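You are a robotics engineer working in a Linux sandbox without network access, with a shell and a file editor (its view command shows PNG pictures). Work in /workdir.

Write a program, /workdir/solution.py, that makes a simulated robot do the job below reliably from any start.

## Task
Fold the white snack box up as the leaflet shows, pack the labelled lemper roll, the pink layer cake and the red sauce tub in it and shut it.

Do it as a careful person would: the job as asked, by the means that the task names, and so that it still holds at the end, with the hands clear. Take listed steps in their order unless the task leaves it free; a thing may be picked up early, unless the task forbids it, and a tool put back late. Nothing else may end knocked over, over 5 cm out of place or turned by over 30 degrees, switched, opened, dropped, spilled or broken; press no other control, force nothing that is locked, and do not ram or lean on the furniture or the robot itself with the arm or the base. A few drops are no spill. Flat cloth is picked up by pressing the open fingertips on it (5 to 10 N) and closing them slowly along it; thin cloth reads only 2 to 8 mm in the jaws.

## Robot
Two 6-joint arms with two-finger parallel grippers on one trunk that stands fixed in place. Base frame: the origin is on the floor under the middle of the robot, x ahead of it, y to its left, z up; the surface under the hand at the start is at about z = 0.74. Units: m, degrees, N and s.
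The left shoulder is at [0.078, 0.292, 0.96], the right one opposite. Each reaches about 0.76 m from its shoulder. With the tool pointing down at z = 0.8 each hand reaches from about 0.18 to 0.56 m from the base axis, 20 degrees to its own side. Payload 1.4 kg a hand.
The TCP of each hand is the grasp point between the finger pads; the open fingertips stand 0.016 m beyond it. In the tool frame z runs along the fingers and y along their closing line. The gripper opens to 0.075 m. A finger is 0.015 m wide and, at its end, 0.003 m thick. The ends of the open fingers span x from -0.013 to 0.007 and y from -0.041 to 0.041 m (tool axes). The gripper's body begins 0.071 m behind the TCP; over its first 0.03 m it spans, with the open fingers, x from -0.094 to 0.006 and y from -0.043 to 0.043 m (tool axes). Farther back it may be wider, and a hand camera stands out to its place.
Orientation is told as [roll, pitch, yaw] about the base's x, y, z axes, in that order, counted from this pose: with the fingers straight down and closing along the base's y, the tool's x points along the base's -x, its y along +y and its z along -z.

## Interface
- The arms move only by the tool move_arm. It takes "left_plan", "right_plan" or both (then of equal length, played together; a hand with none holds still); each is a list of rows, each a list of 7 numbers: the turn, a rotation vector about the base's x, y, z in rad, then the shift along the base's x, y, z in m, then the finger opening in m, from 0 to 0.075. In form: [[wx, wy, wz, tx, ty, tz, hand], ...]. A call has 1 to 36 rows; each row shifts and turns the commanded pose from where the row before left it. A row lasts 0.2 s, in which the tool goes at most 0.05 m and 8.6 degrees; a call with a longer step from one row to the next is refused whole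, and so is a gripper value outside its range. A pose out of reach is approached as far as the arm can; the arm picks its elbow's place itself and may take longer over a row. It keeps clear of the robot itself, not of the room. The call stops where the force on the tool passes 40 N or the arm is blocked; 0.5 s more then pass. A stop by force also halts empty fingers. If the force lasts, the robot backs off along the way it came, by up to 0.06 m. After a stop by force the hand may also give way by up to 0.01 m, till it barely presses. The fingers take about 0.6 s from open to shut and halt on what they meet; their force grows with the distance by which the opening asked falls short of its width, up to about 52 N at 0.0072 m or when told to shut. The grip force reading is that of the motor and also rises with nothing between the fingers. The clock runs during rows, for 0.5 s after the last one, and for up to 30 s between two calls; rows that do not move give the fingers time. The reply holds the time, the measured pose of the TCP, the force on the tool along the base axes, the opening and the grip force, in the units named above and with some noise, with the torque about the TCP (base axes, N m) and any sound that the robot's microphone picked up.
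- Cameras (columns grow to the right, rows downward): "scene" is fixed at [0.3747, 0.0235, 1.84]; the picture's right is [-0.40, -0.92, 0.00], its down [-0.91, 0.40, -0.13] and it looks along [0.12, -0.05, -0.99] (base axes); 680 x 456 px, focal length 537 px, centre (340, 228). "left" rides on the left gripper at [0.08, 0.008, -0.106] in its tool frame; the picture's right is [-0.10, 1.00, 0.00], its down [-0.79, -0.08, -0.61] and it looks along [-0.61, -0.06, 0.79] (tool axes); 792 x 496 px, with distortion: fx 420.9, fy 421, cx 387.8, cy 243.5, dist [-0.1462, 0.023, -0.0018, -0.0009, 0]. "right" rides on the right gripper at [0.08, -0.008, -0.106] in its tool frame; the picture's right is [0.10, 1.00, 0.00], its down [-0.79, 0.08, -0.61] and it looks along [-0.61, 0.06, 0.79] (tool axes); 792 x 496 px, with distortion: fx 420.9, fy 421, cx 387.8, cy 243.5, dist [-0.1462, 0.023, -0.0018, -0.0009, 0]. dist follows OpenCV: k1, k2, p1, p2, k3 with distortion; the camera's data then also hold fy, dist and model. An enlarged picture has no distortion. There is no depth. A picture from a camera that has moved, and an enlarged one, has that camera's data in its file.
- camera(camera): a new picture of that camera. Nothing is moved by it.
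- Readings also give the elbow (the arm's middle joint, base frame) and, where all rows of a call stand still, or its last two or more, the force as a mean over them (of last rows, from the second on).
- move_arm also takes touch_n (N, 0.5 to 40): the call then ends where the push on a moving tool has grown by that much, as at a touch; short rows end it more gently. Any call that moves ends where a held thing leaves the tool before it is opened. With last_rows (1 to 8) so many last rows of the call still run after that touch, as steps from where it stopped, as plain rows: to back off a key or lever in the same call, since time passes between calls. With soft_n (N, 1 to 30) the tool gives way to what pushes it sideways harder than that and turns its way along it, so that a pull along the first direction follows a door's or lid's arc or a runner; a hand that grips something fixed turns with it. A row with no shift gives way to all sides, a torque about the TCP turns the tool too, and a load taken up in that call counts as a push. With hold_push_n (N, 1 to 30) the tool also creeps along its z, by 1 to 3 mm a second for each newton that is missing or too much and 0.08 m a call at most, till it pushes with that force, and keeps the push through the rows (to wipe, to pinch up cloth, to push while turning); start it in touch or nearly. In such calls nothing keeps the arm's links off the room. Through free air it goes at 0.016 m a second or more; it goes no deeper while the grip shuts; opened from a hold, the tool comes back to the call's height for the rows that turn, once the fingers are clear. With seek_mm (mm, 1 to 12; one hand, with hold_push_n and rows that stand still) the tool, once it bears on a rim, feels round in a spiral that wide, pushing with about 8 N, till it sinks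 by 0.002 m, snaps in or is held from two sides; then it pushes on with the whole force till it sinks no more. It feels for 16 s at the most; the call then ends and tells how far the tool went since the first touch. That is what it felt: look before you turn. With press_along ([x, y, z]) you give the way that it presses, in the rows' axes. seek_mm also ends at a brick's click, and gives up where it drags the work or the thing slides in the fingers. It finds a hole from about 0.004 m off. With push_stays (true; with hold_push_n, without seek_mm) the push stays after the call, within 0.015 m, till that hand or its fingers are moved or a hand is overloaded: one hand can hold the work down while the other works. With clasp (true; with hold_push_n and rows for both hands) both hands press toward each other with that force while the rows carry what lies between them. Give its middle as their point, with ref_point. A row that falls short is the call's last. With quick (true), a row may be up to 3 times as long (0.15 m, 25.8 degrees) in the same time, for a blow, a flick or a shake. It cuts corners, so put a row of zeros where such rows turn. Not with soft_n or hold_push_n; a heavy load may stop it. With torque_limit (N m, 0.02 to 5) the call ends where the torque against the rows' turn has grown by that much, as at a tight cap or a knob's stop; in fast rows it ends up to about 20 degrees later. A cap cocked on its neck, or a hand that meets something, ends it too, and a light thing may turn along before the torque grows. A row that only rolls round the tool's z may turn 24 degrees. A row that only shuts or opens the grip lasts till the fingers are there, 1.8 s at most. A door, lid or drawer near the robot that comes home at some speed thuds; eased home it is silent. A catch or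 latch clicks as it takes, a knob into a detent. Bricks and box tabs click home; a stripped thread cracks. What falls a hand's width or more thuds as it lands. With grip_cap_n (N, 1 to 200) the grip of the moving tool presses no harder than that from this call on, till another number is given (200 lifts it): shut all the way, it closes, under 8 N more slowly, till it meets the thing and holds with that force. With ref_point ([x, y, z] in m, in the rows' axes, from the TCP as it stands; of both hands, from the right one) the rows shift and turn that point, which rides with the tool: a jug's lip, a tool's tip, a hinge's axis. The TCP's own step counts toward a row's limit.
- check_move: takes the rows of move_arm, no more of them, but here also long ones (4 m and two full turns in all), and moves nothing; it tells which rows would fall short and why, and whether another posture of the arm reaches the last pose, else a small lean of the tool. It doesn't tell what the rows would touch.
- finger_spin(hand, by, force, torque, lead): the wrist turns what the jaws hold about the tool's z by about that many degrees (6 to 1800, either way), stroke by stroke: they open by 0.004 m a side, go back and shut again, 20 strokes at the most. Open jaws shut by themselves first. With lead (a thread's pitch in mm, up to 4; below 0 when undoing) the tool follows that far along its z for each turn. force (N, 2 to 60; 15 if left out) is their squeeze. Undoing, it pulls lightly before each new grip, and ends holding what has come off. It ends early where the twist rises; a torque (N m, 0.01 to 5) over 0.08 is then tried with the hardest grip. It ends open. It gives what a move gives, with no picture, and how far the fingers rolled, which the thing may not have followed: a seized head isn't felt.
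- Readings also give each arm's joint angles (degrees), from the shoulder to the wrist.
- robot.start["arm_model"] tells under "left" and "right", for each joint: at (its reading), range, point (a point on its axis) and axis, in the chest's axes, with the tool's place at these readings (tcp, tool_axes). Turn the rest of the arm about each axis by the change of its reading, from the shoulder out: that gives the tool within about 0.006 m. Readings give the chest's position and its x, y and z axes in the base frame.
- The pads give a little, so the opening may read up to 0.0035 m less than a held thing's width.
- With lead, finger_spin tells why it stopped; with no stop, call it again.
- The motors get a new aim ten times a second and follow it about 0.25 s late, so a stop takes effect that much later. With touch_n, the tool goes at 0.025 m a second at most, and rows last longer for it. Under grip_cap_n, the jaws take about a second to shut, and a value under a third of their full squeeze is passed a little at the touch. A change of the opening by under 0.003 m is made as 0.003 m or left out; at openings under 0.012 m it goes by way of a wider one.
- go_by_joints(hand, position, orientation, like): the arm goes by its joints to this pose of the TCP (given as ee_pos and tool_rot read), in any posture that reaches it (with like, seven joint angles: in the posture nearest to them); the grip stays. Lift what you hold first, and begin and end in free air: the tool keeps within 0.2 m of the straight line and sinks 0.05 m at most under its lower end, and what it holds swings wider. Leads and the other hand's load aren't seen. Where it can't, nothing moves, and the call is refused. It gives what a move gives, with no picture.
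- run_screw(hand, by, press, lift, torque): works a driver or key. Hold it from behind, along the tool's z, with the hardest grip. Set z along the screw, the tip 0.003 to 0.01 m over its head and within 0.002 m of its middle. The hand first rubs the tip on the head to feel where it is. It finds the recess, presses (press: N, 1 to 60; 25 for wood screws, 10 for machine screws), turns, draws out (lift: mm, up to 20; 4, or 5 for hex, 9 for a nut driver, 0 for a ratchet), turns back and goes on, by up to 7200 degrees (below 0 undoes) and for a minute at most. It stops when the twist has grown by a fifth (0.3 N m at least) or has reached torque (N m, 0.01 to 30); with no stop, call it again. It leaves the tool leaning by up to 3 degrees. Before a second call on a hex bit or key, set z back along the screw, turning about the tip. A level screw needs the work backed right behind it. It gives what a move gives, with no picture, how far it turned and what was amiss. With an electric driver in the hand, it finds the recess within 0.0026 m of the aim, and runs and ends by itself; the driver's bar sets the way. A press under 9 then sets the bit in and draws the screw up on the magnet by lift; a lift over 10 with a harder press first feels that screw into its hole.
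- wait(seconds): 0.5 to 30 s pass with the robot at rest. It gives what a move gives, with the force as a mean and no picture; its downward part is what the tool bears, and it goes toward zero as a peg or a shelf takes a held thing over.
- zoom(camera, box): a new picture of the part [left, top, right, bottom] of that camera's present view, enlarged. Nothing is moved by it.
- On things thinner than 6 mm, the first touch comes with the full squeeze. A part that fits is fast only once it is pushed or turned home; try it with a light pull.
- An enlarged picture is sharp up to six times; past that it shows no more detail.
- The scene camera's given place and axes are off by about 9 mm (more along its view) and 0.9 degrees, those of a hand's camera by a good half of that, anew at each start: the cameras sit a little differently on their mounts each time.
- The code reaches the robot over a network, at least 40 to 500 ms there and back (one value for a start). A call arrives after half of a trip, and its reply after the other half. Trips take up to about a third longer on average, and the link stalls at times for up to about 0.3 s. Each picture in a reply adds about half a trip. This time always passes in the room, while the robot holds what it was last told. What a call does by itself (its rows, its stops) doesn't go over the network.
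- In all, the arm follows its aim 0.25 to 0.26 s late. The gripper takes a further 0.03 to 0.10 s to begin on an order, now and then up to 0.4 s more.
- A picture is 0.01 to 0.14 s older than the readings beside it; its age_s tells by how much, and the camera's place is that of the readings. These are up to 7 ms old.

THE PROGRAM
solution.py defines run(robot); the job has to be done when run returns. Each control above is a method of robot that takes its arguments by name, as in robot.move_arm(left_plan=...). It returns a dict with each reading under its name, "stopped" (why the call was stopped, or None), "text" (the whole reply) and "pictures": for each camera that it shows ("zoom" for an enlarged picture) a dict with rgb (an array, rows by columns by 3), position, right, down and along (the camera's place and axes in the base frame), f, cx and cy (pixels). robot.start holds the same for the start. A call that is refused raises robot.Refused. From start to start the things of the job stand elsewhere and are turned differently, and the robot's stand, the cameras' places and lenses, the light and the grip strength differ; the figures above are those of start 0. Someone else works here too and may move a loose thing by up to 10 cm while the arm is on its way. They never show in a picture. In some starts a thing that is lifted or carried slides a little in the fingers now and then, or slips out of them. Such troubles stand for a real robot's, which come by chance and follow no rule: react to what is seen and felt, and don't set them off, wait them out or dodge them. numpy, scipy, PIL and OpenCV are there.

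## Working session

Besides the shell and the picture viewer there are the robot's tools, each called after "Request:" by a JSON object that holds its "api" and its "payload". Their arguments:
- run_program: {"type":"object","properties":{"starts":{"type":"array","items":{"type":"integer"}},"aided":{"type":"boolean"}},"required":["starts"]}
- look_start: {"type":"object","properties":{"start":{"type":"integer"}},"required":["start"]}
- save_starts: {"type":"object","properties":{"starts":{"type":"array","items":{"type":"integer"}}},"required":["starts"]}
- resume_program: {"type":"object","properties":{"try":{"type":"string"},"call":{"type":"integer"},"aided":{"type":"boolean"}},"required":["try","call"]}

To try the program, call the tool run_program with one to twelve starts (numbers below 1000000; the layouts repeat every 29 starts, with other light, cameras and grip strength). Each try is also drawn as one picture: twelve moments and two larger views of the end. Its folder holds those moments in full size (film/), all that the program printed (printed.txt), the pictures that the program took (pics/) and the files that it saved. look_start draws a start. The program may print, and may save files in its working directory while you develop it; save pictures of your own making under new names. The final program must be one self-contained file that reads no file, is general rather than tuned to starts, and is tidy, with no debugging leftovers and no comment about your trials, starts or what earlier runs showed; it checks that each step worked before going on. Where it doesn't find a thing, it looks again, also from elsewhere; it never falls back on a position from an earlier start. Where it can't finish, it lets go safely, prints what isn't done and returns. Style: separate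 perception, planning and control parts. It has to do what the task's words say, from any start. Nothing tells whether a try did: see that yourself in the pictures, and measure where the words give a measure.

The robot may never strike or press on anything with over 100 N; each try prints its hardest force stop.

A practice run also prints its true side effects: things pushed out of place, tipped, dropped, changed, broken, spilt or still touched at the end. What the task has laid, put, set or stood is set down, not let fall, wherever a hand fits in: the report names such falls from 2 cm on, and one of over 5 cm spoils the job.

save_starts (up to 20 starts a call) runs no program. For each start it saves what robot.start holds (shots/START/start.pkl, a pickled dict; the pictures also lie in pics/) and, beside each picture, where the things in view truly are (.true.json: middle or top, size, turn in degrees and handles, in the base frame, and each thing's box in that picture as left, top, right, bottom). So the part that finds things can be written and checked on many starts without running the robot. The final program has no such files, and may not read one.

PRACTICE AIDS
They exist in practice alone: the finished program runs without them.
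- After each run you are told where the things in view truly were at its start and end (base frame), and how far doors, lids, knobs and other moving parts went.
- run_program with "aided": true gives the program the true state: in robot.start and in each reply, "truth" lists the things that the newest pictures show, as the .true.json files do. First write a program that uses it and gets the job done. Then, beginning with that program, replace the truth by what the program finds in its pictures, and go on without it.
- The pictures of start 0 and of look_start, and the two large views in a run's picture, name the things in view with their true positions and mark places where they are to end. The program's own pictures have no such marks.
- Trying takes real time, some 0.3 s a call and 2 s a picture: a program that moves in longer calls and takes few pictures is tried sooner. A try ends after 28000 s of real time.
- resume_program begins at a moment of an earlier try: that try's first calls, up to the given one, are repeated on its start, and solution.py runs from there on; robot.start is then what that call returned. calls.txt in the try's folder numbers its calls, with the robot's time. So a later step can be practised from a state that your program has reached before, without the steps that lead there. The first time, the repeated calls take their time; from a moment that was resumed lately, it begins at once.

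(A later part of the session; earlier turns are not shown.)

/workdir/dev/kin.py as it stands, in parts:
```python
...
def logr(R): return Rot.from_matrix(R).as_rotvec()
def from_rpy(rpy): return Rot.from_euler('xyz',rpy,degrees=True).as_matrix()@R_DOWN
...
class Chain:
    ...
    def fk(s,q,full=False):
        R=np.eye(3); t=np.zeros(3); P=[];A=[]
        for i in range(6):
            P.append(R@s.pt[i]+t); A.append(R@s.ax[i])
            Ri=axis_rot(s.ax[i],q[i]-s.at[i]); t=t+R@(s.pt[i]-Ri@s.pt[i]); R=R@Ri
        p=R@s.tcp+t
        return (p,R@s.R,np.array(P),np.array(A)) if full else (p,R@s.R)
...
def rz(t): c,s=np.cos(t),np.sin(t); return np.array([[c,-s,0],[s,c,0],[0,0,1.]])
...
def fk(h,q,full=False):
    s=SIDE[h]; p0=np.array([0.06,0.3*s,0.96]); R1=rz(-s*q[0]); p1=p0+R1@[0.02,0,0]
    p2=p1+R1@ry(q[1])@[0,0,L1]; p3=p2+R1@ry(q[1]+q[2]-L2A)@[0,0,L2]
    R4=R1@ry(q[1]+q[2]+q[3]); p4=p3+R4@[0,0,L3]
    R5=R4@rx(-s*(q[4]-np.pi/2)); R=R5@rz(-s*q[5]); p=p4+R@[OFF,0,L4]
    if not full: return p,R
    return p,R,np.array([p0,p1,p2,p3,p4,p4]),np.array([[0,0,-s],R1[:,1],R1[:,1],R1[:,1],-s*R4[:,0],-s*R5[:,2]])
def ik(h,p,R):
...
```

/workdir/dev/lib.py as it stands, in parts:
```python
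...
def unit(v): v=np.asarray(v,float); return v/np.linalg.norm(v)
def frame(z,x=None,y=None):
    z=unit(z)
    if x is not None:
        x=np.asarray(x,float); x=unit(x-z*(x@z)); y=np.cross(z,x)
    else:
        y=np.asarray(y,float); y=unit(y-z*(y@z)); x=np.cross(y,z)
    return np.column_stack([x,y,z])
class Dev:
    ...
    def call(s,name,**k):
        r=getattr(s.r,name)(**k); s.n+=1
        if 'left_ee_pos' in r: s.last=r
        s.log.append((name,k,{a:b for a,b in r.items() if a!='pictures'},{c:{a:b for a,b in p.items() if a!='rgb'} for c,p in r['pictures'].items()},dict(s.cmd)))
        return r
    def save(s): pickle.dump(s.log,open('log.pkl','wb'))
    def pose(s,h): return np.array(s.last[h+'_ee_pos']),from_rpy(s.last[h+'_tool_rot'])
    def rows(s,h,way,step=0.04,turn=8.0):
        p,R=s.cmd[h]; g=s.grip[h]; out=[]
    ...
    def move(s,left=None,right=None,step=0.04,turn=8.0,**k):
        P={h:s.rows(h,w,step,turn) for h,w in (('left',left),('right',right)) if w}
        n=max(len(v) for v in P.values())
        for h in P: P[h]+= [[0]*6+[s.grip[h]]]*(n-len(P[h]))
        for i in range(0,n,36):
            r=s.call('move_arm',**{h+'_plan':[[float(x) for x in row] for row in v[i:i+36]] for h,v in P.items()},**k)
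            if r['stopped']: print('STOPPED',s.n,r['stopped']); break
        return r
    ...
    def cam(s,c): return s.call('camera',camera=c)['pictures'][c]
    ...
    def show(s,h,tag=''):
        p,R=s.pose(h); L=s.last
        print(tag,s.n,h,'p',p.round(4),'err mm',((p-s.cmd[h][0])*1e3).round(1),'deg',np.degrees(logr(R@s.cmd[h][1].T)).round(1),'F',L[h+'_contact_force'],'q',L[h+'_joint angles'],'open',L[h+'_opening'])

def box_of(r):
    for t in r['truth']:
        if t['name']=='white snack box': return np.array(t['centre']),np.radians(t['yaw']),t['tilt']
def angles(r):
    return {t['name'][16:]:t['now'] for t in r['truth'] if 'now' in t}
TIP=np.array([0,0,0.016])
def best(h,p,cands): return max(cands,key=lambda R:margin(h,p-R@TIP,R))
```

View /workdir/view/a.png

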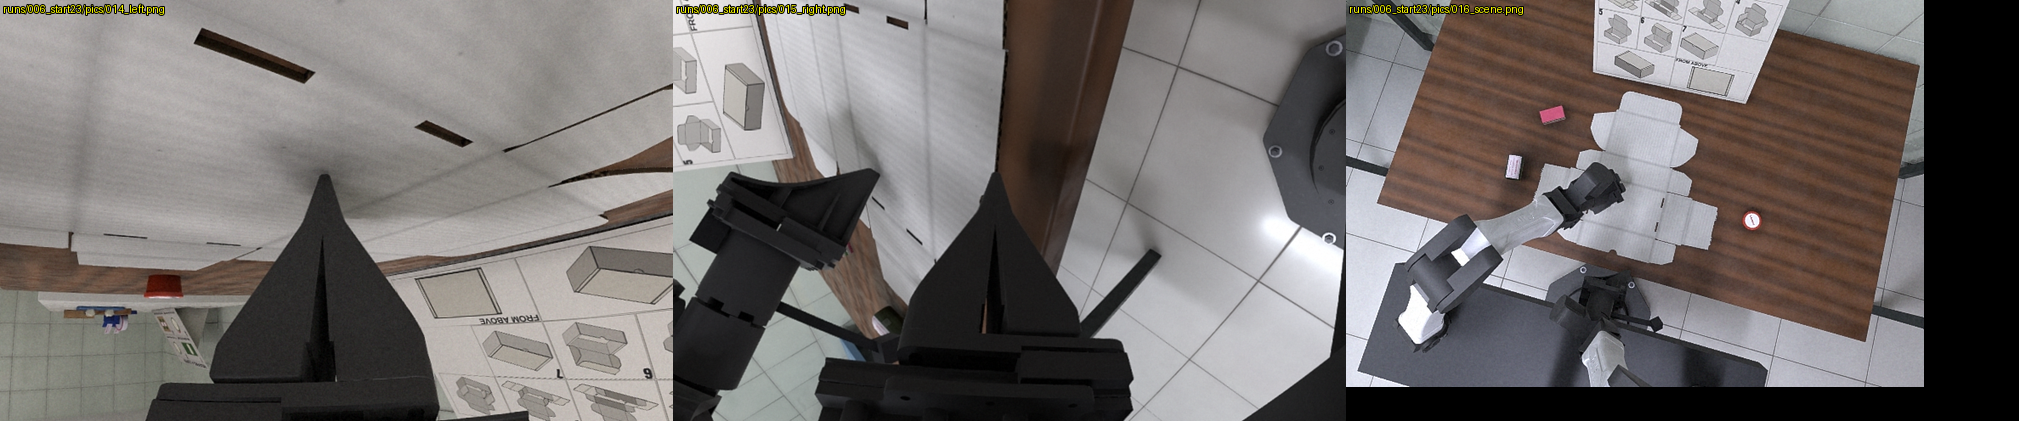

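```bash
cd /workdir && python3 - <<'E'
import re
s=open('dev/lib.py').read()
s=s.replace("        if 'left_ee_pos' in r: s.last=r\n","""        if 'left_ee_pos' in r:
            s.last=r
            for l in r['text'].split('\\n'):
                if not l.startswith(('left_','right_','chest','time','left joints','right joints')): print('  NOTE',s.n,l)
""")
s=s.replace("""print(tag,s.n,h,'p',p.round(4),'err mm',((p-s.cmd[h][0])*1e3).round(1),'deg',np.degrees(logr(R@s.cmd[h][1].T)).round(1),'F',L[h+'_contact_force'],'q',L[h+'_joint angles'],'open',L[h+'_opening'])""",
"""print(tag,'#%d'%s.n,h[0],'p',p.round(4),'err',((p-s.cmd[h][0])*1e3).round(1),'F',L[h+'_contact_force'])""")
s=s.replace("def save(s): pickle.dump(s.log,open('log.pkl','wb'))","""def save(s): pickle.dump(s.log,open('log.pkl','wb'))
    def mark(s,name): pickle.dump(dict(cmd=s.cmd,grip=s.grip,n=s.n),open(f'/workdir/marks/{name}.pkl','wb')); print('MARK',name,s.n)""")
s+='''
def load(name): return pickle.load(open(f'/workdir/marks/{name}.pkl','rb'))
'''
open('dev/lib.py','w').write(s)
E
mkdir -p marks
cat > solution.py <<'E'
import sys; sys.path.insert(0,'/workdir/dev')
from lib import *
def run(robot):
    d=Dev(robot); sc=robot.start['pictures']['scene']
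    c,a,_=box_of(robot.start); B=rz(a); c[2]=0.74
    W=lambda x,y,z: c+B@[x,y,z]
    RL=frame([0.25,-0.5,-0.83],x=[-0.45,0.89,0])
    pl=W(-0.075,0.02,0.003)
    z=B@unit([0,0.5,-1]); pr=W(0.05,-0.145,0)
    RR=best('right',pr,[frame(z,x=B@[s,0,0]) for s in (1,-1)])
    up=np.array([0,0,1.])
    d.move(left=[(pl-RL@TIP+0.06*up,RL,0)],right=[(pr-RR@TIP+0.06*up,RR,0)])
    d.move(left=[(pl-RL@TIP+0.0*up,RL,0)],right=[(pr-RR@TIP+0.02*up,RR,0)],step=0.02)
    d.move(left=[(pl-RL@TIP-0.03*up,RL,0)],step=0.01); d.show('left')
    for i in range(8):
        hgt=0.008-0.004*i
        d.move(right=[(pr-RR@TIP+hgt*up,)]); d.show('right',hgt)
    d.cam('right'); r=d.call('camera',camera='scene'); print(angles(r))
    d.mark('a')
    d.save()
E
```

```text
(no output)
```

Request:
{"api": "run_program", "payload": {"starts": [23], "aided": true}}

```text
start 23: the program ran to its end; ended at 12 s after 13 calls; force stops 0; side effects: sb box is still touched; picture: runs/007_start23/film.png
truly, at the start (base frame, m): white snack box middle [0.436, -0.026, 0.741], turned -89.0 degrees; labelled lemper roll middle [0.455, 0.276, 0.757], turned 97.0 degrees; white snack box inside top [0.44, -0.026, 0.743], turned -89.0 degrees; pink layer cake middle [0.618, 0.223, 0.751], turned -148.0 degrees; red sauce tub middle [0.487, -0.347, 0.753], turned -147.0 degrees; white snack box left front ear middle [0.341, 0.095, 0.741], turned to -0.0 degrees (shut 90.0, open 0.0); white snack box right front ear middle [0.346, -0.15, 0.741], turned to -0.0 degrees (shut 90.0, open 0.0); white snack box front wall middle [0.342, -0.027, 0.741], turned to 0.0 degrees (shut 90.0, open 0.0); white snack box left outer wall middle [0.434, 0.105, 0.741], turned to 0.0 degrees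 (shut 90.0, open 0.0); white snack box left wall top middle [0.433, 0.141, 0.741], turned to 0.0 degrees (shut 90.0, open 0.0); white snack box left inner wall middle [0.432, 0.177, 0.741], turned to 0.0 degrees (shut 90.0, open 0.0); white snack box right outer wall middle [0.439, -0.157, 0.741], turned to 0.0 degrees (shut 90.0, open 0.0); white snack box right wall top middle [0.439, -0.192, 0.741], turned to 0.0 degrees (shut 90.0, open 0.0); white snack box right inner wall middle [0.44, -0.228, 0.741], turned to 0.0 degrees (shut 90.0, open 0.0); white snack box left back ear middle [0.526, 0.099, 0.741], turned to 0.0 degrees (shut 90.0, open 0.0); white snack box right back ear middle [0.531, -0.146, 0.741], turned to 0.0 degrees (shut 90.0, open 0.0)
truly, at the end (base frame, m): white snack box middle [0.445, -0.032, 0.741], turned -90.0 degrees; labelled lemper roll middle [0.455, 0.276, 0.757], turned 97.0 degrees; white snack box inside top [0.449, -0.032, 0.743], turned -90.0 degrees; pink layer cake middle [0.618, 0.223, 0.751], turned -148.0 degrees; red sauce tub middle [0.487, -0.347, 0.753], turned -147.0 degrees; white snack box left outer wall middle [0.444, 0.099, 0.741], turned to 0.0 degrees (shut 90.0, open 0.0); white snack box front wall middle [0.351, -0.033, 0.742], turned to 0.0 degrees (shut 90.0, open 0.0); white snack box left back ear middle [0.537, 0.091, 0.742], turned to 0.0 degrees (shut 90.0, open 0.0); white snack box left wall top middle [0.443, 0.135, 0.741], turned to 0.0 degrees (shut 90.0, open 0.0); white snack box right front ear middle [0.353, -0.155, 0.742], turned to 0.0 degrees (shut 90.0, open 0.0); white snack box back wall middle [0.539, -0.031, 0.741], turned to 0.0 degrees (shut 90.0, open 0.0); white snack box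 left front ear middle [0.351, 0.089, 0.742], turned to 0.0 degrees (shut 90.0, open 0.0); white snack box left inner wall middle [0.443, 0.17, 0.742], turned to -0.0 degrees (shut 90.0, open 0.0); white snack box left lid wing middle [0.631, 0.081, 0.742], turned to 0.0 degrees (shut 90.0, open 0.0); white snack box lid middle [0.631, -0.031, 0.741], turned to -0.0 degrees (shut 90.0, open 0.0); white snack box right outer wall middle [0.446, -0.163, 0.742], turned to 0.0 degrees (shut 90.0, open 0.0)
truly, parts that move: white snack box left front ear turns from 90 (shut) to 0 (open) degrees: -0 at the start, -0 to -0 on the way, 0 at the end; white snack box right front ear turns from 90 (shut) to 0 (open) degrees: -0 at the start, -0 to -0 on the way, 0 at the end; white snack box front wall turns from 90 (shut) to 0 (open) degrees: 0 at the start, 0 to 0 on the way, 0 at the end; white snack box left outer wall turns from 90 (shut) to 0 (open) degrees: 0 at the start, 0 to 0 on the way, 0 at the end; white snack box left wall top turns from 90 (shut) to 0 (open) degrees: 0 at the start, 0 to 0 on the way, 0 at the end; white snack box left inner wall turns from 90 (shut) to 0 (open) degrees: 0 at the start, 0 to 0 on the way, -0 at the end; white snack box right outer wall turns from 90 (shut) to 0 (open) degrees: 0 at the start, 0 to 0 on the way, 0 at the end; white snack box right wall top turns from 90 (shut) to 0 (open) degrees: 0 at the start, 0 to 0 on the way, 0 at the end
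 #3 l p [0.4649 0.0489 0.7527] err [14.2 -8.4 26.4] F [-2.9, 2.1, 8.1]
0.008 #4 r p [ 0.283  -0.0764  0.7636] err [-1.7  2.2  1.3] F [0.0, -0.3, 0.8]
0.004 #5 r p [ 0.2839 -0.076   0.7603] err [-0.8  2.6  2. ] F [-0.2, -0.4, 0.5]
0.0 #6 r p [ 0.2845 -0.0764  0.7578] err [-0.2  2.2  3.5] F [-0.9, 0.3, 5.4]
-0.004 #7 r p [ 0.2842 -0.0762  0.7576] err [-0.5  2.4  7.3] F [-3.3, -1.3, 8.1]
-0.008 #8 r p [ 0.2841 -0.0762  0.7573] err [-0.6  2.4 11. ] F [-5.3, -0.5, 11.1]
-0.012 #9 r p [ 0.2839 -0.0761  0.7569] err [-0.8  2.5 14.6] F [-7.3, -1.7, 15.8]
-0.016 #10 r p [ 0.2838 -0.076   0.7567] err [-0.9  2.6 18.4] F [-9.0, -1.3, 17.7]
-0.02 #11 r p [ 0.2834 -0.0756  0.7564] err [-1.3  3.  22.1] F [-11.1, -2.1, 21.3]
{'left outer wall': 0.0, 'front wall': 0.0, 'left back ear': 0.0, 'left wall top': 0.0, 'right front ear': 0.0, 'back wall': 0.0, 'left front ear': 0.0, 'left inner wall': -0.0, 'left lid wing': 0.0, 'lid': -0.0, 'right outer wall': 0.0}
MARK a 13
```

```bash
cd /workdir && cat >> dev/kin.py <<'E'
def jac(h,q):
    p,R,P,A=fk(h,q,True)
    return np.vstack([np.cross(A,p-P).T,A.T])
E
python3 - <<'E'
import sys; sys.path.insert(0,'/workdir/dev')
from kin import *
import pickle
np.set_printoptions(precision=2,suppress=True,linewidth=200)
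L=pickle.load(open('/workdir/runs/007_start23/log.pkl','rb'))
for i,(n,k,r,pics,cmd) in enumerate(L):
    if 'left_ee_pos' in r:
        for h in ['right']+(['left'] if i in(1,2,9,10) else []):
            p0=np.array(r[h+'_ee_pos']); R0=from_rpy(r[h+'_tool_rot']); q=ik(h,p0,R0); qc=ik(h,*cmd[h])
            tau=jac(h,q).T@np.r_[r[h+'_contact_force'],r[h+'_moment']]
            print(i,h[0],np.degrees(q-qc),tau,tau/(q-qc))
E
```

```text
0 r [-0.14 -0.15 -0.23 -0.03 -0.2   0.12] [ 0.3  -0.15 -0.65 -0.38 -0.19  0.06] [-125.87   60.61  163.67  778.41   53.53   28.02]
1 r [ 0.26 -0.02 -0.38  0.16 -0.1   0.32] [-0.06 -0.5  -0.11  0.13  0.2  -0.06] [ -12.51 1887.81   16.71   47.11 -110.25  -11.34]
1 l [-0.16  0.01 -0.65  0.63  0.13  0.  ] [ 0.25  0.03  0.35  0.27 -0.06  0.09] [ -90.87  135.58  -30.77   25.07  -29.11 1101.09]
2 r [ 0.28 -0.02 -0.37  0.16 -0.1   0.34] [ 0.15  0.    0.06  0.03 -0.07  0.04] [30.24 -2.07 -9.47 12.48 42.2   5.94]
2 l [-0.12 -2.96 -0.54 -0.36 -0.63  0.06] [-0.15 -2.92 -0.77  0.04 -0.19  0.09] [71.69 56.56 81.76 -6.36 16.99 79.85]
3 r [ 0.39 -0.26 -0.16  0.37 -0.1   0.47] [-0.08 -0.13  0.03  0.09  0.06 -0.01] [-11.24  29.49  -9.86  13.26 -34.37  -1.84]
4 r [ 0.3  -0.36 -0.22  0.35 -0.09  0.36] [-0.05 -0.03  0.13  0.11  0.04  0.  ] [-10.51   5.56 -35.12  17.7  -27.54   0.47]
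5 r [ 0.16 -0.69 -0.2   0.61 -0.13  0.22] [ 0.29 -1.44 -0.7   0.    0.26 -0.1 ] [ 101.3   119.9   198.96    0.32 -118.16  -26.78]
6 r [ 0.54 -1.26 -0.31  1.43  0.56  0.34] [ 0.47 -1.68  0.01  0.53  0.39 -0.07] [ 49.66  76.52  -1.44  21.22  40.41 -12.28]
7 r [ 0.82 -1.85 -0.37  2.2   1.11  0.27] [ 1.06 -2.44 -0.29  0.57  0.35 -0.04] [74.35 75.41 46.08 14.83 17.97 -8.64]
8 r [ 1.17 -2.42 -0.37  2.86  1.75  0.25] [ 1.19 -3.4  -0.17  0.89  0.71 -0.02] [58.62 80.47 26.07 17.77 23.35 -3.64]
9 r [ 1.3  -3.16 -0.37  3.63  2.    0.33] [ 1.74 -3.87 -0.28  0.92  0.58 -0.03] [76.52 70.13 43.67 14.59 16.52 -4.57]
9 l [-0.15 -2.95 -0.47 -0.58 -0.61  0.09] [-0.83 -3.83 -1.6  -0.35  0.02 -0.02] [319.48  74.53 195.94  34.29  -1.69 -13.31]
10 r [ 1.77 -3.7  -0.38  4.29  2.79  0.29] [ 2.08 -4.63 -0.17  1.14  0.7  -0.03] [67.45 71.75 25.55 15.22 14.49 -4.92]
10 l [-0.16 -2.93 -0.49 -0.57 -0.62  0.09] [ 0.5  -3.14 -0.75  0.07 -0.43  0.09] [-182.65   61.44   87.19   -7.5    40.31   61.  ]
```

```bash
cd /workdir && cat > solution.py <<'E'
import sys; sys.path.insert(0,'/workdir/dev')
from lib import *
import json
def run(robot):
    d=Dev(robot,load('a')); sc={k:np.array(v) for k,v in json.load(open('/workdir/shots/23/pics/000_scene.json')).items()}
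    c=np.array([0.445,-0.032,0.74]); B=rz(np.radians(-90))
    p,RR=d.cmd['right']; up=np.array([0,0,1.])
    p0=p+0.019*up
    d.move(right=[(p0,)],step=0.01); d.show('right')
    d.move(right=[(p0+[0.015,0,0],)],step=0.005); d.show('right')
    for i in range(1,7):
        r=d.move(right=[(p0+[0.015+0.004*i,0,0],)],step=0.005); d.show('right'); print(box_of(r))
    d.cam('right')
    d.mark('b')
    p1=d.cmd['right'][0]
    for i in range(1,8):
        t=np.radians(6*i)
        r=d.move(right=[(p1+[0.065*(1-np.cos(t)),0,0.065*np.sin(t)],)],step=0.004); d.show('right'); print(angles(r).get('front wall'),box_of(r))
    d.cam('right'); r=d.call('camera',camera='scene'); print(angles(r))
    d.mark('c')
    d.save()
E
```

```text
(no output)
```

Request:
{"api": "resume_program", "payload": {"try": "runs/007_start23", "call": 13, "aided": true}}

```text
start 23: the program ran to its end; ended at 27 s after 18 calls; force stops 0; side effects: sb box is still touched; picture: runs/008_start23/film.png
truly, at the start (base frame, m): white snack box middle [0.436, -0.026, 0.741], turned -89.0 degrees; labelled lemper roll middle [0.455, 0.276, 0.757], turned 97.0 degrees; white snack box inside top [0.44, -0.026, 0.743], turned -89.0 degrees; pink layer cake middle [0.618, 0.223, 0.751], turned -148.0 degrees; red sauce tub middle [0.487, -0.347, 0.753], turned -147.0 degrees; white snack box left front ear middle [0.341, 0.095, 0.741], turned to -0.0 degrees (shut 90.0, open 0.0); white snack box right front ear middle [0.346, -0.15, 0.741], turned to -0.0 degrees (shut 90.0, open 0.0); white snack box front wall middle [0.342, -0.027, 0.741], turned to 0.0 degrees (shut 90.0, open 0.0); white snack box left outer wall middle [0.434, 0.105, 0.741], turned to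 0.0 degrees (shut 90.0, open 0.0); white snack box left wall top middle [0.433, 0.141, 0.741], turned to 0.0 degrees (shut 90.0, open 0.0); white snack box left inner wall middle [0.432, 0.177, 0.741], turned to 0.0 degrees (shut 90.0, open 0.0); white snack box right outer wall middle [0.439, -0.157, 0.741], turned to 0.0 degrees (shut 90.0, open 0.0); white snack box right wall top middle [0.439, -0.192, 0.741], turned to 0.0 degrees (shut 90.0, open 0.0); white snack box right inner wall middle [0.44, -0.228, 0.741], turned to 0.0 degrees (shut 90.0, open 0.0); white snack box left back ear middle [0.526, 0.099, 0.741], turned to 0.0 degrees (shut 90.0, open 0.0); white snack box right back ear middle [0.531, -0.146, 0.741], turned to 0.0 degrees (shut 90.0, open 0.0)
truly, at the end (base frame, m): white snack box middle [0.445, -0.033, 0.741], turned -90.0 degrees; labelled lemper roll middle [0.455, 0.276, 0.757], turned 97.0 degrees; white snack box inside top [0.449, -0.033, 0.743], turned -90.0 degrees; pink layer cake middle [0.618, 0.223, 0.751], turned -148.0 degrees; red sauce tub middle [0.487, -0.347, 0.753], turned -147.0 degrees; white snack box left outer wall middle [0.444, 0.098, 0.741], turned to 0.0 degrees (shut 90.0, open 0.0); white snack box front wall middle [0.352, -0.033, 0.742], turned to 0.0 degrees (shut 90.0, open 0.0); white snack box left back ear middle [0.537, 0.091, 0.742], turned to 0.0 degrees (shut 90.0, open 0.0); white snack box left wall top middle [0.444, 0.134, 0.742], turned to 0.0 degrees (shut 90.0, open 0.0); white snack box right front ear middle [0.354, -0.156, 0.742], turned to 0.0 degrees (shut 90.0, open 0.0); white snack box back wall middle [0.54, -0.032, 0.741], turned to 0.0 degrees (shut 90.0, open 0.0); white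 snack box left front ear middle [0.352, 0.089, 0.742], turned to 0.0 degrees (shut 90.0, open 0.0); white snack box left inner wall middle [0.444, 0.17, 0.742], turned to -0.0 degrees (shut 90.0, open 0.0); white snack box right outer wall middle [0.446, -0.164, 0.742], turned to 0.0 degrees (shut 90.0, open 0.0); white snack box left lid wing middle [0.632, 0.08, 0.742], turned to 0.0 degrees (shut 90.0, open 0.0); white snack box right wall top middle [0.447, -0.199, 0.742], turned to -0.0 degrees (shut 90.0, open 0.0)
truly, parts that move: white snack box left front ear turns from 90 (shut) to 0 (open) degrees: -0 at the start, -0 to -0 on the way, 0 at the end; white snack box right front ear turns from 90 (shut) to 0 (open) degrees: -0 at the start, -0 to -0 on the way, 0 at the end; white snack box front wall turns from 90 (shut) to 0 (open) degrees: 0 at the start, 0 to 0 on the way, 0 at the end; white snack box left outer wall turns from 90 (shut) to 0 (open) degrees: 0 at the start, 0 to 0 on the way, 0 at the end; white snack box left wall top turns from 90 (shut) to 0 (open) degrees: 0 at the start, 0 to 0 on the way, 0 at the end; white snack box left inner wall turns from 90 (shut) to 0 (open) degrees: 0 at the start, 0 to 0 on the way, -0 at the end; white snack box right outer wall turns from 90 (shut) to 0 (open) degrees: 0 at the start, 0 to 0 on the way, 0 at the end; white snack box right wall top turns from 90 (shut) to 0 (open) degrees: 0 at the start, 0 to 0 on the way, -0 at the end
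 #14 r p [ 0.2845 -0.0762  0.7577] err [-0.2  2.4  4.4] F [-3.0, 1.3, 2.6]
 #15 r p [ 0.2859 -0.0767  0.7577] err [-13.8   1.9   4.4] F [-8.8, 0.6, 9.5]
 #16 r p [ 0.2862 -0.0768  0.7577] err [-17.5   1.8   4.4] F [-10.4, 1.1, 11.7]
(array([ 0.445, -0.032,  0.741]), np.float64(-1.5707963267948966), 0)
 #17 r p [ 0.287  -0.0769  0.7576] err [-20.7   1.7   4.3] F [-11.0, 1.1, 11.7]
(array([ 0.445, -0.032,  0.741]), np.float64(-1.5707963267948966), 0)
 #18 r p [ 0.2873 -0.0771  0.7573] err [-24.4   1.5   4. ] F [-13.7, 1.8, 15.7]
(array([ 0.445, -0.032,  0.741]), np.float64(-1.5707963267948966), 0)
 #19 r p [ 0.2877 -0.0773  0.7575] err [-28.    1.3   4.2] F [-15.4, 1.8, 16.6]
(array([ 0.445, -0.032,  0.741]), np.float64(-1.5707963267948966), 0)
 #20 r p [ 0.2915 -0.0767  0.7577] err [-28.2   1.9   4.4] F [-10.8, 1.2, 13.1]
(array([ 0.445, -0.032,  0.741]), np.float64(-1.5707963267948966), 0)
 #21 r p [ 0.2937 -0.0765  0.7575] err [-30.    2.1   4.2] F [-12.1, 0.5, 13.3]
(array([ 0.445, -0.032,  0.741]), np.float64(-1.5707963267948966), 0)
MARK b 22
 #23 r p [ 0.3198 -0.0769  0.7631] err [-4.3  1.7  3. ] F [-1.2, -2.1, 1.0]
0.0 (array([ 0.445, -0.033,  0.741]), np.float64(-1.5707963267948966), 0)
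 #24 r p [ 0.3203 -0.0772  0.7636] err [-4.9  1.4 -3.2] F [1.1, 0.9, -1.6]
0.0 (array([ 0.445, -0.033,  0.741]), np.float64(-1.5707963267948966), 0)
 #25 r p [ 0.324  -0.077   0.7689] err [-2.9  1.6 -4.5] F [0.4, 0.1, -0.1]
0.0 (array([ 0.445, -0.033,  0.741]), np.float64(-1.5707963267948966), 0)
 #26 r p [ 0.3271 -0.0774  0.7759] err [-2.3  1.2 -3.8] F [0.1, -0.5, -0.7]
0.0 (array([ 0.445, -0.033,  0.741]), np.float64(-1.5707963267948966), 0)
 #27 r p [ 0.3298 -0.0786  0.7829] err [-2.6  0.  -2.9] F [-0.1, 0.3, -1.4]
0.0 (array([ 0.445, -0.033,  0.741]), np.float64(-1.5707963267948966), 0)
 #28 r p [ 0.3331 -0.0775  0.7875] err [-3.1  1.1 -4. ] F [0.3, 0.0, -0.4]
0.0 (array([ 0.445, -0.033,  0.741]), np.float64(-1.5707963267948966), 0)
 #29 r p [ 0.3381 -0.0788  0.7938] err [-2.3 -0.2 -3. ] F [0.0, -0.4, 0.1]
0.0 (array([ 0.445, -0.033,  0.741]), np.float64(-1.5707963267948966), 0)
{'left outer wall': 0.0, 'front wall': 0.0, 'left back ear': 0.0, 'left wall top': 0.0, 'right front ear': 0.0, 'back wall': 0.0, 'left front ear': 0.0, 'left inner wall': -0.0, 'right outer wall': 0.0, 'left lid wing': 0.0, 'right wall top': -0.0}
MARK c 31
```

```bash
cd /workdir && cat >> dev/lib.py <<'E'
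KQ=np.array([80,80,80,10,10,10.])
def imp(h,tip,R,F=(0,0,0),off=TIP):
    """command that holds the tool point `off` at tip while it pushes with F"""
    p=np.asarray(tip)-R@off; q=ik(h,p,R); F=np.asarray(F,float)
    return fk(h,q+jac(h,q).T@np.r_[F,np.cross(R@off,F)]/KQ)
def tip_of(d,h,off=TIP): p,R=d.pose(h); return p+R@off
def spring_force(d,h,off=TIP):
    p,R=d.pose(h); q=ik(h,p,R); qc=ik(h,*d.cmd[h]); Jm=jac(h,q); Jt=Jm[:3]-np.cross(R@off,Jm[3:].T).T
    w=1/np.array([1,1,1,.25,.25,.25])
    return np.linalg.lstsq((Jt*w).T,KQ*(qc-q)*w,rcond=None)[0]
E
cat > solution.py <<'E'
import sys; sys.path.insert(0,'/workdir/dev')
from lib import *
import json
np.set_printoptions(precision=4,suppress=True,linewidth=200)
def run(robot):
    d=Dev(robot,load('a'))
    p,RR=d.cmd['right']; up=np.array([0,0,1.]); h='right'
    def show(r): print(d.n,tip_of(d,h),spring_force(d,h).round(1),r[h+'_contact_force'],angles(r).get('front wall'),box_of(r)[0])
    t0=np.array([0.309,-0.078,0.7435])
    show(d.move(right=[imp(h,t0-[0.02,0,-0.015],RR),imp(h,t0+0.015*up,RR)],step=0.01))
    show(d.move(right=[imp(h,t0,RR,[0,0,-1.5])],step=0.005))
    for i in range(1,8):
        show(d.move(right=[imp(h,t0+[0.001*i,0,0],RR,[1.2*i,0,-1.5])],step=0.005))
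    d.cam('right')
    d.mark('b')
    p1=tip_of(d,h)
    for i in range(0,8):
        t=np.radians(5*i); n=np.array([np.cos(t),0,-np.sin(t)]); m=np.array([np.sin(t),0,np.cos(t)])
        show(d.move(right=[imp(h,p1+[0.065*(1-np.cos(t)),0,0.065*np.sin(t)],RR,7*n+1.5*m)],step=0.004))
    d.cam('right'); r=d.call('camera',camera='scene'); print(angles(r))
    d.mark('c')
    d.save()
E
```

```text
(no output)
```

Request:
{"api": "resume_program", "payload": {"try": "runs/007_start23", "call": 13, "aided": true}}

```text
start 23: the program ran to its end; ended at 31 s after 20 calls; force stops 0; side effects: sb box is still touched; picture: runs/009_start23/film.png
truly, at the start (base frame, m): white snack box middle [0.436, -0.026, 0.741], turned -89.0 degrees; labelled lemper roll middle [0.455, 0.276, 0.757], turned 97.0 degrees; white snack box inside top [0.44, -0.026, 0.743], turned -89.0 degrees; pink layer cake middle [0.618, 0.223, 0.751], turned -148.0 degrees; red sauce tub middle [0.487, -0.347, 0.753], turned -147.0 degrees; white snack box left front ear middle [0.341, 0.095, 0.741], turned to -0.0 degrees (shut 90.0, open 0.0); white snack box right front ear middle [0.346, -0.15, 0.741], turned to -0.0 degrees (shut 90.0, open 0.0); white snack box front wall middle [0.342, -0.027, 0.741], turned to 0.0 degrees (shut 90.0, open 0.0); white snack box left outer wall middle [0.434, 0.105, 0.741], turned to 0.0 degrees (shut 90.0, open 0.0); white snack box left wall top middle [0.433, 0.141, 0.741], turned to 0.0 degrees (shut 90.0, open 0.0); white snack box left inner wall middle [0.432, 0.177, 0.741], turned to 0.0 degrees (shut 90.0, open 0.0); white snack box right outer wall middle [0.439, -0.157, 0.741], turned to 0.0 degrees (shut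 90.0, open 0.0); white snack box right wall top middle [0.439, -0.192, 0.741], turned to 0.0 degrees (shut 90.0, open 0.0); white snack box right inner wall middle [0.44, -0.228, 0.741], turned to 0.0 degrees (shut 90.0, open 0.0); white snack box left back ear middle [0.526, 0.099, 0.741], turned to 0.0 degrees (shut 90.0, open 0.0); white snack box right back ear middle [0.531, -0.146, 0.741], turned to 0.0 degrees (shut 90.0, open 0.0)
truly, at the end (base frame, m): white snack box middle [0.445, -0.033, 0.741], turned -90.0 degrees; labelled lemper roll middle [0.455, 0.276, 0.757], turned 97.0 degrees; white snack box inside top [0.449, -0.033, 0.743], turned -90.0 degrees; pink layer cake middle [0.618, 0.223, 0.751], turned -148.0 degrees; red sauce tub middle [0.487, -0.347, 0.753], turned -147.0 degrees; white snack box left outer wall middle [0.444, 0.098, 0.741], turned to 0.0 degrees (shut 90.0, open 0.0); white snack box front wall middle [0.352, -0.033, 0.742], turned to 0.0 degrees (shut 90.0, open 0.0); white snack box left back ear middle [0.537, 0.091, 0.742], turned to 0.0 degrees (shut 90.0, open 0.0); white snack box left wall top middle [0.444, 0.134, 0.742], turned to 0.0 degrees (shut 90.0, open 0.0); white snack box back wall middle [0.539, -0.032, 0.741], turned to 0.0 degrees (shut 90.0, open 0.0); white snack box left front ear middle [0.352, 0.089, 0.742], turned to 0.0 degrees (shut 90.0, open 0.0); white snack box right front ear middle [0.354, -0.156, 0.742], turned to 0.0 degrees (shut 90.0, open 0.0); white snack box left inner wall middle [0.444, 0.17, 0.742], turned to -0.0 degrees (shut 90.0, open 0.0); white snack box right outer wall middle [0.446, -0.164, 0.742], turned to -0.0 degrees (shut 90.0, open 0.0); white snack box left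 lid wing middle [0.632, 0.08, 0.742], turned to 0.0 degrees (shut 90.0, open 0.0); white snack box right wall top middle [0.447, -0.199, 0.742], turned to 0.0 degrees (shut 90.0, open 0.0)
truly, parts that move: white snack box left front ear turns from 90 (shut) to 0 (open) degrees: -0 at the start, -0 to -0 on the way, 0 at the end; white snack box right front ear turns from 90 (shut) to 0 (open) degrees: -0 at the start, -0 to -0 on the way, 0 at the end; white snack box front wall turns from 90 (shut) to 0 (open) degrees: 0 at the start, 0 to 0 on the way, 0 at the end; white snack box left outer wall turns from 90 (shut) to 0 (open) degrees: 0 at the start, 0 to 0 on the way, 0 at the end; white snack box left wall top turns from 90 (shut) to 0 (open) degrees: 0 at the start, 0 to 0 on the way, 0 at the end; white snack box left inner wall turns from 90 (shut) to 0 (open) degrees: 0 at the start, 0 to 0 on the way, -0 at the end; white snack box right outer wall turns from 90 (shut) to 0 (open) degrees: 0 at the start, 0 to 0 on the way, -0 at the end; white snack box right wall top turns from 90 (shut) to 0 (open) degrees: 0 at the start, 0 to 0 on the way, 0 at the end
14 [ 0.3088 -0.0773  0.759 ] [ 0.2 -0.1 -0.6] [-1.6, -1.5, -0.3] 0.0 [ 0.445 -0.032  0.741]
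15 [ 0.3054 -0.0776  0.7433] [ 1.6 -0.1 -3.1] [-1.2, -0.6, 3.9] 0.0 [ 0.445 -0.032  0.741]
16 [ 0.3066 -0.0775  0.7434] [ 2.7 -0.1 -3.1] [-2.1, -0.2, 2.0] 0.0 [ 0.445 -0.032  0.741]
17 [ 0.3154 -0.075   0.7449] [ 0.9 -0.1 -0.7] [-1.4, 1.2, -0.3] 0.0 [ 0.445 -0.032  0.741]
18 [ 0.3222 -0.0729  0.7478] [ 0.7 -0.1 -0.4] [0.2, 0.7, 0.6] 0.0 [ 0.445 -0.032  0.741]
19 [ 0.3294 -0.0712  0.7511] [ 0.5 -0.  -0.2] [-0.6, 0.1, 0.3] 0.0 [ 0.445 -0.032  0.741]
20 [ 0.3364 -0.0687  0.7548] [ 0.6 -0.1 -0.2] [0.0, 0.1, 0.3] 0.0 [ 0.445 -0.032  0.741]
21 [ 0.3408 -0.067   0.7566] [ 0.8 -0.2  0.1] [-0.7, -0.5, 0.0] 0.0 [ 0.445 -0.032  0.741]
22 [ 0.3477 -0.0652  0.7607] [ 0.8 -0.2  0. ] [1.3, 1.9, -2.2] 0.0 [ 0.445 -0.032  0.741]
MARK b 23
24 [ 0.3849 -0.0535  0.7859] [-0.4 -0.   0.3] [-1.1, -0.3, 0.6] 0.0 [ 0.445 -0.033  0.741]
25 [ 0.3842 -0.0546  0.7866] [-1.6  0.1  2.1] [0.7, 0.7, -0.4] 0.0 [ 0.445 -0.033  0.741]
26 [ 0.3837 -0.0547  0.7922] [-1.   0.1  1.1] [0.6, 0.1, -0.7] 0.0 [ 0.445 -0.033  0.741]
27 [ 0.3833 -0.0563  0.7946] [-1.4  0.1  1.6] [-0.3, 0.2, -0.2] 0.0 [ 0.445 -0.033  0.741]
28 [ 0.3825 -0.0569  0.7983] [-0.8  0.1  1.1] [0.6, 1.8, -0.4] 0.0 [ 0.445 -0.033  0.741]
29 [ 0.383  -0.058   0.8011] [-1.   0.1  1.3] [1.3, 3.7, -1.3] 0.0 [ 0.445 -0.033  0.741]
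30 [ 0.3829 -0.0592  0.8028] [-1.2  0.1  1.6] [-0.8, -0.1, -0.8] 0.0 [ 0.445 -0.033  0.741]
31 [ 0.3831 -0.0603  0.8043] [-1.3  0.1  1.7] [1.8, 1.9, -1.9] 0.0 [ 0.445 -0.033  0.741]
{'left outer wall': 0.0, 'front wall': 0.0, 'left back ear': 0.0, 'left wall top': 0.0, 'back wall': 0.0, 'left front ear': 0.0, 'right front ear': 0.0, 'left inner wall': -0.0, 'right outer wall': -0.0, 'left lid wing': 0.0, 'right wall top': 0.0}
MARK c 33
```

```bash
cd /workdir && cat > solution.py <<'E'
import sys; sys.path.insert(0,'/workdir/dev')
from lib import *
import json
np.set_printoptions(precision=4,suppress=True,linewidth=200)
def run(robot):
    d=Dev(robot,load('a'))
    up=np.array([0,0,1.]); h='right'
    lam=np.radians(12); RR=frame([np.sin(lam),0,-np.cos(lam)],x=[0,-1,0]); print(RR)
    off=np.array([0,0.0375*(-1 if RR[2,1]>0 else 1),0.016])
    def show(r): print(d.n,tip_of(d,h,off),spring_force(d,h,off).round(1),r[h+'_contact_force'],angles(r).get('front wall'),box_of(r)[0])
    t0=np.array([0.309,-0.10,0.7435])
    show(d.move(right=[imp(h,t0-[0.02,0,-0.03],d.cmd[h][1]),(*imp(h,t0+0.015*up,RR,off=off),0.075)],step=0.01))
    show(d.move(right=[imp(h,t0,RR,[0,0,-1.5],off)],step=0.005))
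    for i in range(1,8):
        show(d.move(right=[imp(h,t0+[0.001*i,0,0],RR,[0.7*i,0,-1.5],off)],step=0.005))
    d.cam('right')
    d.mark('b')
    p1=tip_of(d,h,off)
    for i in range(0,8):
        t=np.radians(5*i); n=np.array([np.cos(t),0,-np.sin(t)]); m=np.array([np.sin(t),0,np.cos(t)])
        show(d.move(right=[imp(h,p1+[0.065*(1-np.cos(t)),0,0.065*np.sin(t)],RR,4.5*n+0.5*m,off)],step=0.004))
    d.cam('right'); r=d.call('camera',camera='scene'); print(angles(r))
    d.mark('c')
    d.save()
E
```

```text
(no output)
```

Request:
{"api": "resume_program", "payload": {"try": "runs/007_start23", "call": 13, "aided": true}}

```text
start 23: the program ran to its end; ended at 33 s after 20 calls; force stops 0; side effects: sb box is still touched; picture: runs/010_start23/film.png
truly, at the start (base frame, m): white snack box middle [0.436, -0.026, 0.741], turned -89.0 degrees; labelled lemper roll middle [0.455, 0.276, 0.757], turned 97.0 degrees; white snack box inside top [0.44, -0.026, 0.743], turned -89.0 degrees; pink layer cake middle [0.618, 0.223, 0.751], turned -148.0 degrees; red sauce tub middle [0.487, -0.347, 0.753], turned -147.0 degrees; white snack box left front ear middle [0.341, 0.095, 0.741], turned to -0.0 degrees (shut 90.0, open 0.0); white snack box right front ear middle [0.346, -0.15, 0.741], turned to -0.0 degrees (shut 90.0, open 0.0); white snack box front wall middle [0.342, -0.027, 0.741], turned to 0.0 degrees (shut 90.0, open 0.0); white snack box left outer wall middle [0.434, 0.105, 0.741], turned to 0.0 degrees (shut 90.0, open 0.0); white snack box left wall top middle [0.433, 0.141, 0.741], turned to 0.0 degrees (shut 90.0, open 0.0); white snack box left inner wall middle [0.432, 0.177, 0.741], turned to 0.0 degrees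 (shut 90.0, open 0.0); white snack box right outer wall middle [0.439, -0.157, 0.741], turned to 0.0 degrees (shut 90.0, open 0.0); white snack box right wall top middle [0.439, -0.192, 0.741], turned to 0.0 degrees (shut 90.0, open 0.0); white snack box right inner wall middle [0.44, -0.228, 0.741], turned to 0.0 degrees (shut 90.0, open 0.0); white snack box left back ear middle [0.526, 0.099, 0.741], turned to 0.0 degrees (shut 90.0, open 0.0); white snack box right back ear middle [0.531, -0.146, 0.741], turned to 0.0 degrees (shut 90.0, open 0.0)
truly, at the end (base frame, m): white snack box middle [0.446, -0.033, 0.741], turned -89.0 degrees; labelled lemper roll middle [0.455, 0.276, 0.757], turned 97.0 degrees; white snack box inside top [0.45, -0.033, 0.743], turned -89.0 degrees; pink layer cake middle [0.618, 0.223, 0.751], turned -148.0 degrees; red sauce tub middle [0.487, -0.347, 0.753], turned -147.0 degrees; white snack box left outer wall middle [0.444, 0.098, 0.741], turned to 0.0 degrees (shut 90.0, open 0.0); white snack box left back ear middle [0.537, 0.091, 0.742], turned to 0.0 degrees (shut 90.0, open 0.0); white snack box left wall top middle [0.444, 0.134, 0.742], turned to 0.0 degrees (shut 90.0, open 0.0); white snack box front wall middle [0.352, -0.034, 0.742], turned to 0.0 degrees (shut 90.0, open 0.0); white snack box back wall middle [0.54, -0.032, 0.741], turned to 0.0 degrees (shut 90.0, open 0.0); white snack box right outer wall middle [0.447, -0.164, 0.742], turned to 0.0 degrees (shut 90.0, open 0.0); white snack box right front ear middle [0.354, -0.156, 0.742], turned to 0.0 degrees (shut 90.0, open 0.0); white snack box left front ear middle [0.352, 0.089, 0.742], turned to 0.0 degrees (shut 90.0, open 0.0); white snack box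 left inner wall middle [0.444, 0.169, 0.742], turned to -0.0 degrees (shut 90.0, open 0.0); white snack box right wall top middle [0.447, -0.2, 0.742], turned to -0.0 degrees (shut 90.0, open 0.0); white snack box right back ear middle [0.539, -0.154, 0.742], turned to 0.0 degrees (shut 90.0, open 0.0)
truly, parts that move: white snack box left front ear turns from 90 (shut) to 0 (open) degrees: -0 at the start, -0 to -0 on the way, 0 at the end; white snack box right front ear turns from 90 (shut) to 0 (open) degrees: -0 at the start, -0 to -0 on the way, 0 at the end; white snack box front wall turns from 90 (shut) to 0 (open) degrees: 0 at the start, 0 to 0 on the way, 0 at the end; white snack box left outer wall turns from 90 (shut) to 0 (open) degrees: 0 at the start, 0 to 0 on the way, 0 at the end; white snack box left wall top turns from 90 (shut) to 0 (open) degrees: 0 at the start, 0 to 0 on the way, 0 at the end; white snack box left inner wall turns from 90 (shut) to 0 (open) degrees: 0 at the start, 0 to 0 on the way, -0 at the end; white snack box right outer wall turns from 90 (shut) to 0 (open) degrees: 0 at the start, 0 to 0 on the way, 0 at the end; white snack box right wall top turns from 90 (shut) to 0 (open) degrees: 0 at the start, 0 to 0 on the way, -0 at the end
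[[ 0.     -0.9781  0.2079]
 [-1.     -0.      0.    ]
 [ 0.     -0.2079 -0.9781]]
14 [ 0.3075 -0.0981  0.7594] [ 0.2 -0.3 -0.8] [-3.4, -3.0, 0.6] 0.0 [ 0.445 -0.032  0.741]
15 [ 0.3056 -0.1013  0.7427] [ 0.3  0.1 -1.3] [0.0, -0.2, 0.4] 0.0 [ 0.445 -0.032  0.741]
16 [ 0.31   -0.099   0.7431] [ 0.5 -0.1 -1.1] [-0.6, -0.3, 0.5] 0.0 [ 0.445 -0.032  0.741]
17 [ 0.3172 -0.0957  0.7434] [ 0.5 -0.2 -0.6] [-2.1, 0.2, 0.1] 0.0 [ 0.445 -0.032  0.741]
18 [ 0.3232 -0.0951  0.7447] [ 0.5 -0.1 -0.8] [1.5, 3.0, -0.1] -0.0 [ 0.445 -0.032  0.741]
19 [ 0.3241 -0.0953  0.7447] [ 1.2 -0.1 -0.8] [-1.3, 0.4, 0.5] -0.0 [ 0.445 -0.033  0.741]
20 [ 0.328  -0.0936  0.7457] [ 1.5 -0.2 -1. ] [-0.3, 0.3, 0.7] -0.0 [ 0.445 -0.033  0.741]
21 [ 0.3401 -0.0913  0.7473] [ 0.5 -0.1 -0. ] [-0.2, -0.7, -0.3] -0.0 [ 0.445 -0.033  0.741]
22 [ 0.3454 -0.0897  0.7487] [ 0.5 -0.1 -0.1] [-3.2, -2.3, 0.3] -0.0 [ 0.445 -0.033  0.741]
MARK b 23
24 [ 0.3768 -0.08    0.7584] [ 0.2 -0.1 -0.4] [-1.6, 0.3, 0.2] 0.0 [ 0.446 -0.033  0.741]
25 [ 0.3765 -0.0809  0.7603] [-0.2  0.   1.3] [0.3, 1.1, -0.2] 0.0 [ 0.446 -0.033  0.741]
26 [ 0.3753 -0.0841  0.7633] [-0.4  0.3  2.1] [0.3, -0.4, -1.1] 0.0 [ 0.446 -0.033  0.741]
27 [ 0.3744 -0.0854  0.7688] [-0.   0.5  1.3] [-0.7, -0.5, -0.9] 0.0 [ 0.446 -0.033  0.741]
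28 [ 0.3748 -0.0857  0.7723] [-0.3  0.4  1.8] [-0.7, 0.0, -1.4] 0.0 [ 0.446 -0.033  0.741]
29 [ 0.3778 -0.0829  0.7782] [-0.1  0.2  1. ] [-2.2, -2.8, 0.6] 0.0 [ 0.446 -0.033  0.741]
30 [ 0.3787 -0.0834  0.7811] [-0.4  0.2  1.6] [-0.5, 0.3, -2.0] 0.0 [ 0.446 -0.033  0.741]
31 [ 0.3806 -0.0835  0.7854] [-0.3  0.   1.2] [-1.4, 0.1, -0.3] 0.0 [ 0.446 -0.033  0.741]
{'left outer wall': 0.0, 'left back ear': 0.0, 'left wall top': 0.0, 'front wall': 0.0, 'back wall': 0.0, 'right outer wall': 0.0, 'right front ear': 0.0, 'left front ear': 0.0, 'left inner wall': -0.0, 'right wall top': -0.0, 'right back ear': 0.0}
MARK c 33
```

```bash
cd /workdir && cat > solution.py <<'E'
import sys; sys.path.insert(0,'/workdir/dev')
from lib import *
import json
np.set_printoptions(precision=4,suppress=True,linewidth=200)
def run(robot):
    d=Dev(robot,load('a'))
    up=np.array([0,0,1.]); h='right'
    lam=np.radians(12); RR=frame([np.sin(lam),0,-np.cos(lam)],x=[0,-1,0])
    off=np.array([0,0.0375*(-1 if RR[2,1]>0 else 1),0.016])
    def show(r): print(d.n,tip_of(d,h,off),spring_force(d,h,off).round(1),r[h+'_contact_force'],angles(r).get('front wall'),box_of(r)[0],np.degrees(logr(d.pose(h)[1]@RR.T)).round(1))
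    t0=np.array([0.318,-0.10,0.7425])
    show(d.move(right=[imp(h,t0-[0.03,0,-0.03],d.cmd[h][1]),(*imp(h,t0+0.015*up,RR,off=off),0.075)],step=0.01))
    show(d.move(right=[imp(h,t0,RR,[0,0,-4],off)],step=0.005))
    for i in range(1,9):
        show(d.move(right=[imp(h,t0+[0.0007*i,0,0],RR,[0.8*i,0,-4],off)],step=0.005))
    d.cam('right')
    d.mark('b')
    p1=tip_of(d,h,off)
    for fz in (-3,-2,-1,0,1,2,3):
        show(d.move(right=[imp(h,p1,RR,[6,0,fz],off)],step=0.004))
    for i in range(1,6):
        t=np.radians(5*i); n=np.array([np.cos(t),0,-np.sin(t)]); m=np.array([np.sin(t),0,np.cos(t)])
        show(d.move(right=[imp(h,p1+[0.065*(1-np.cos(t)),0,0.065*np.sin(t)],RR,6*n+2*m,off)],step=0.004))
    d.cam('right'); r=d.call('camera',camera='scene'); print(angles(r))
    d.mark('c')
    d.save()
E
```

```text
(no output)
```

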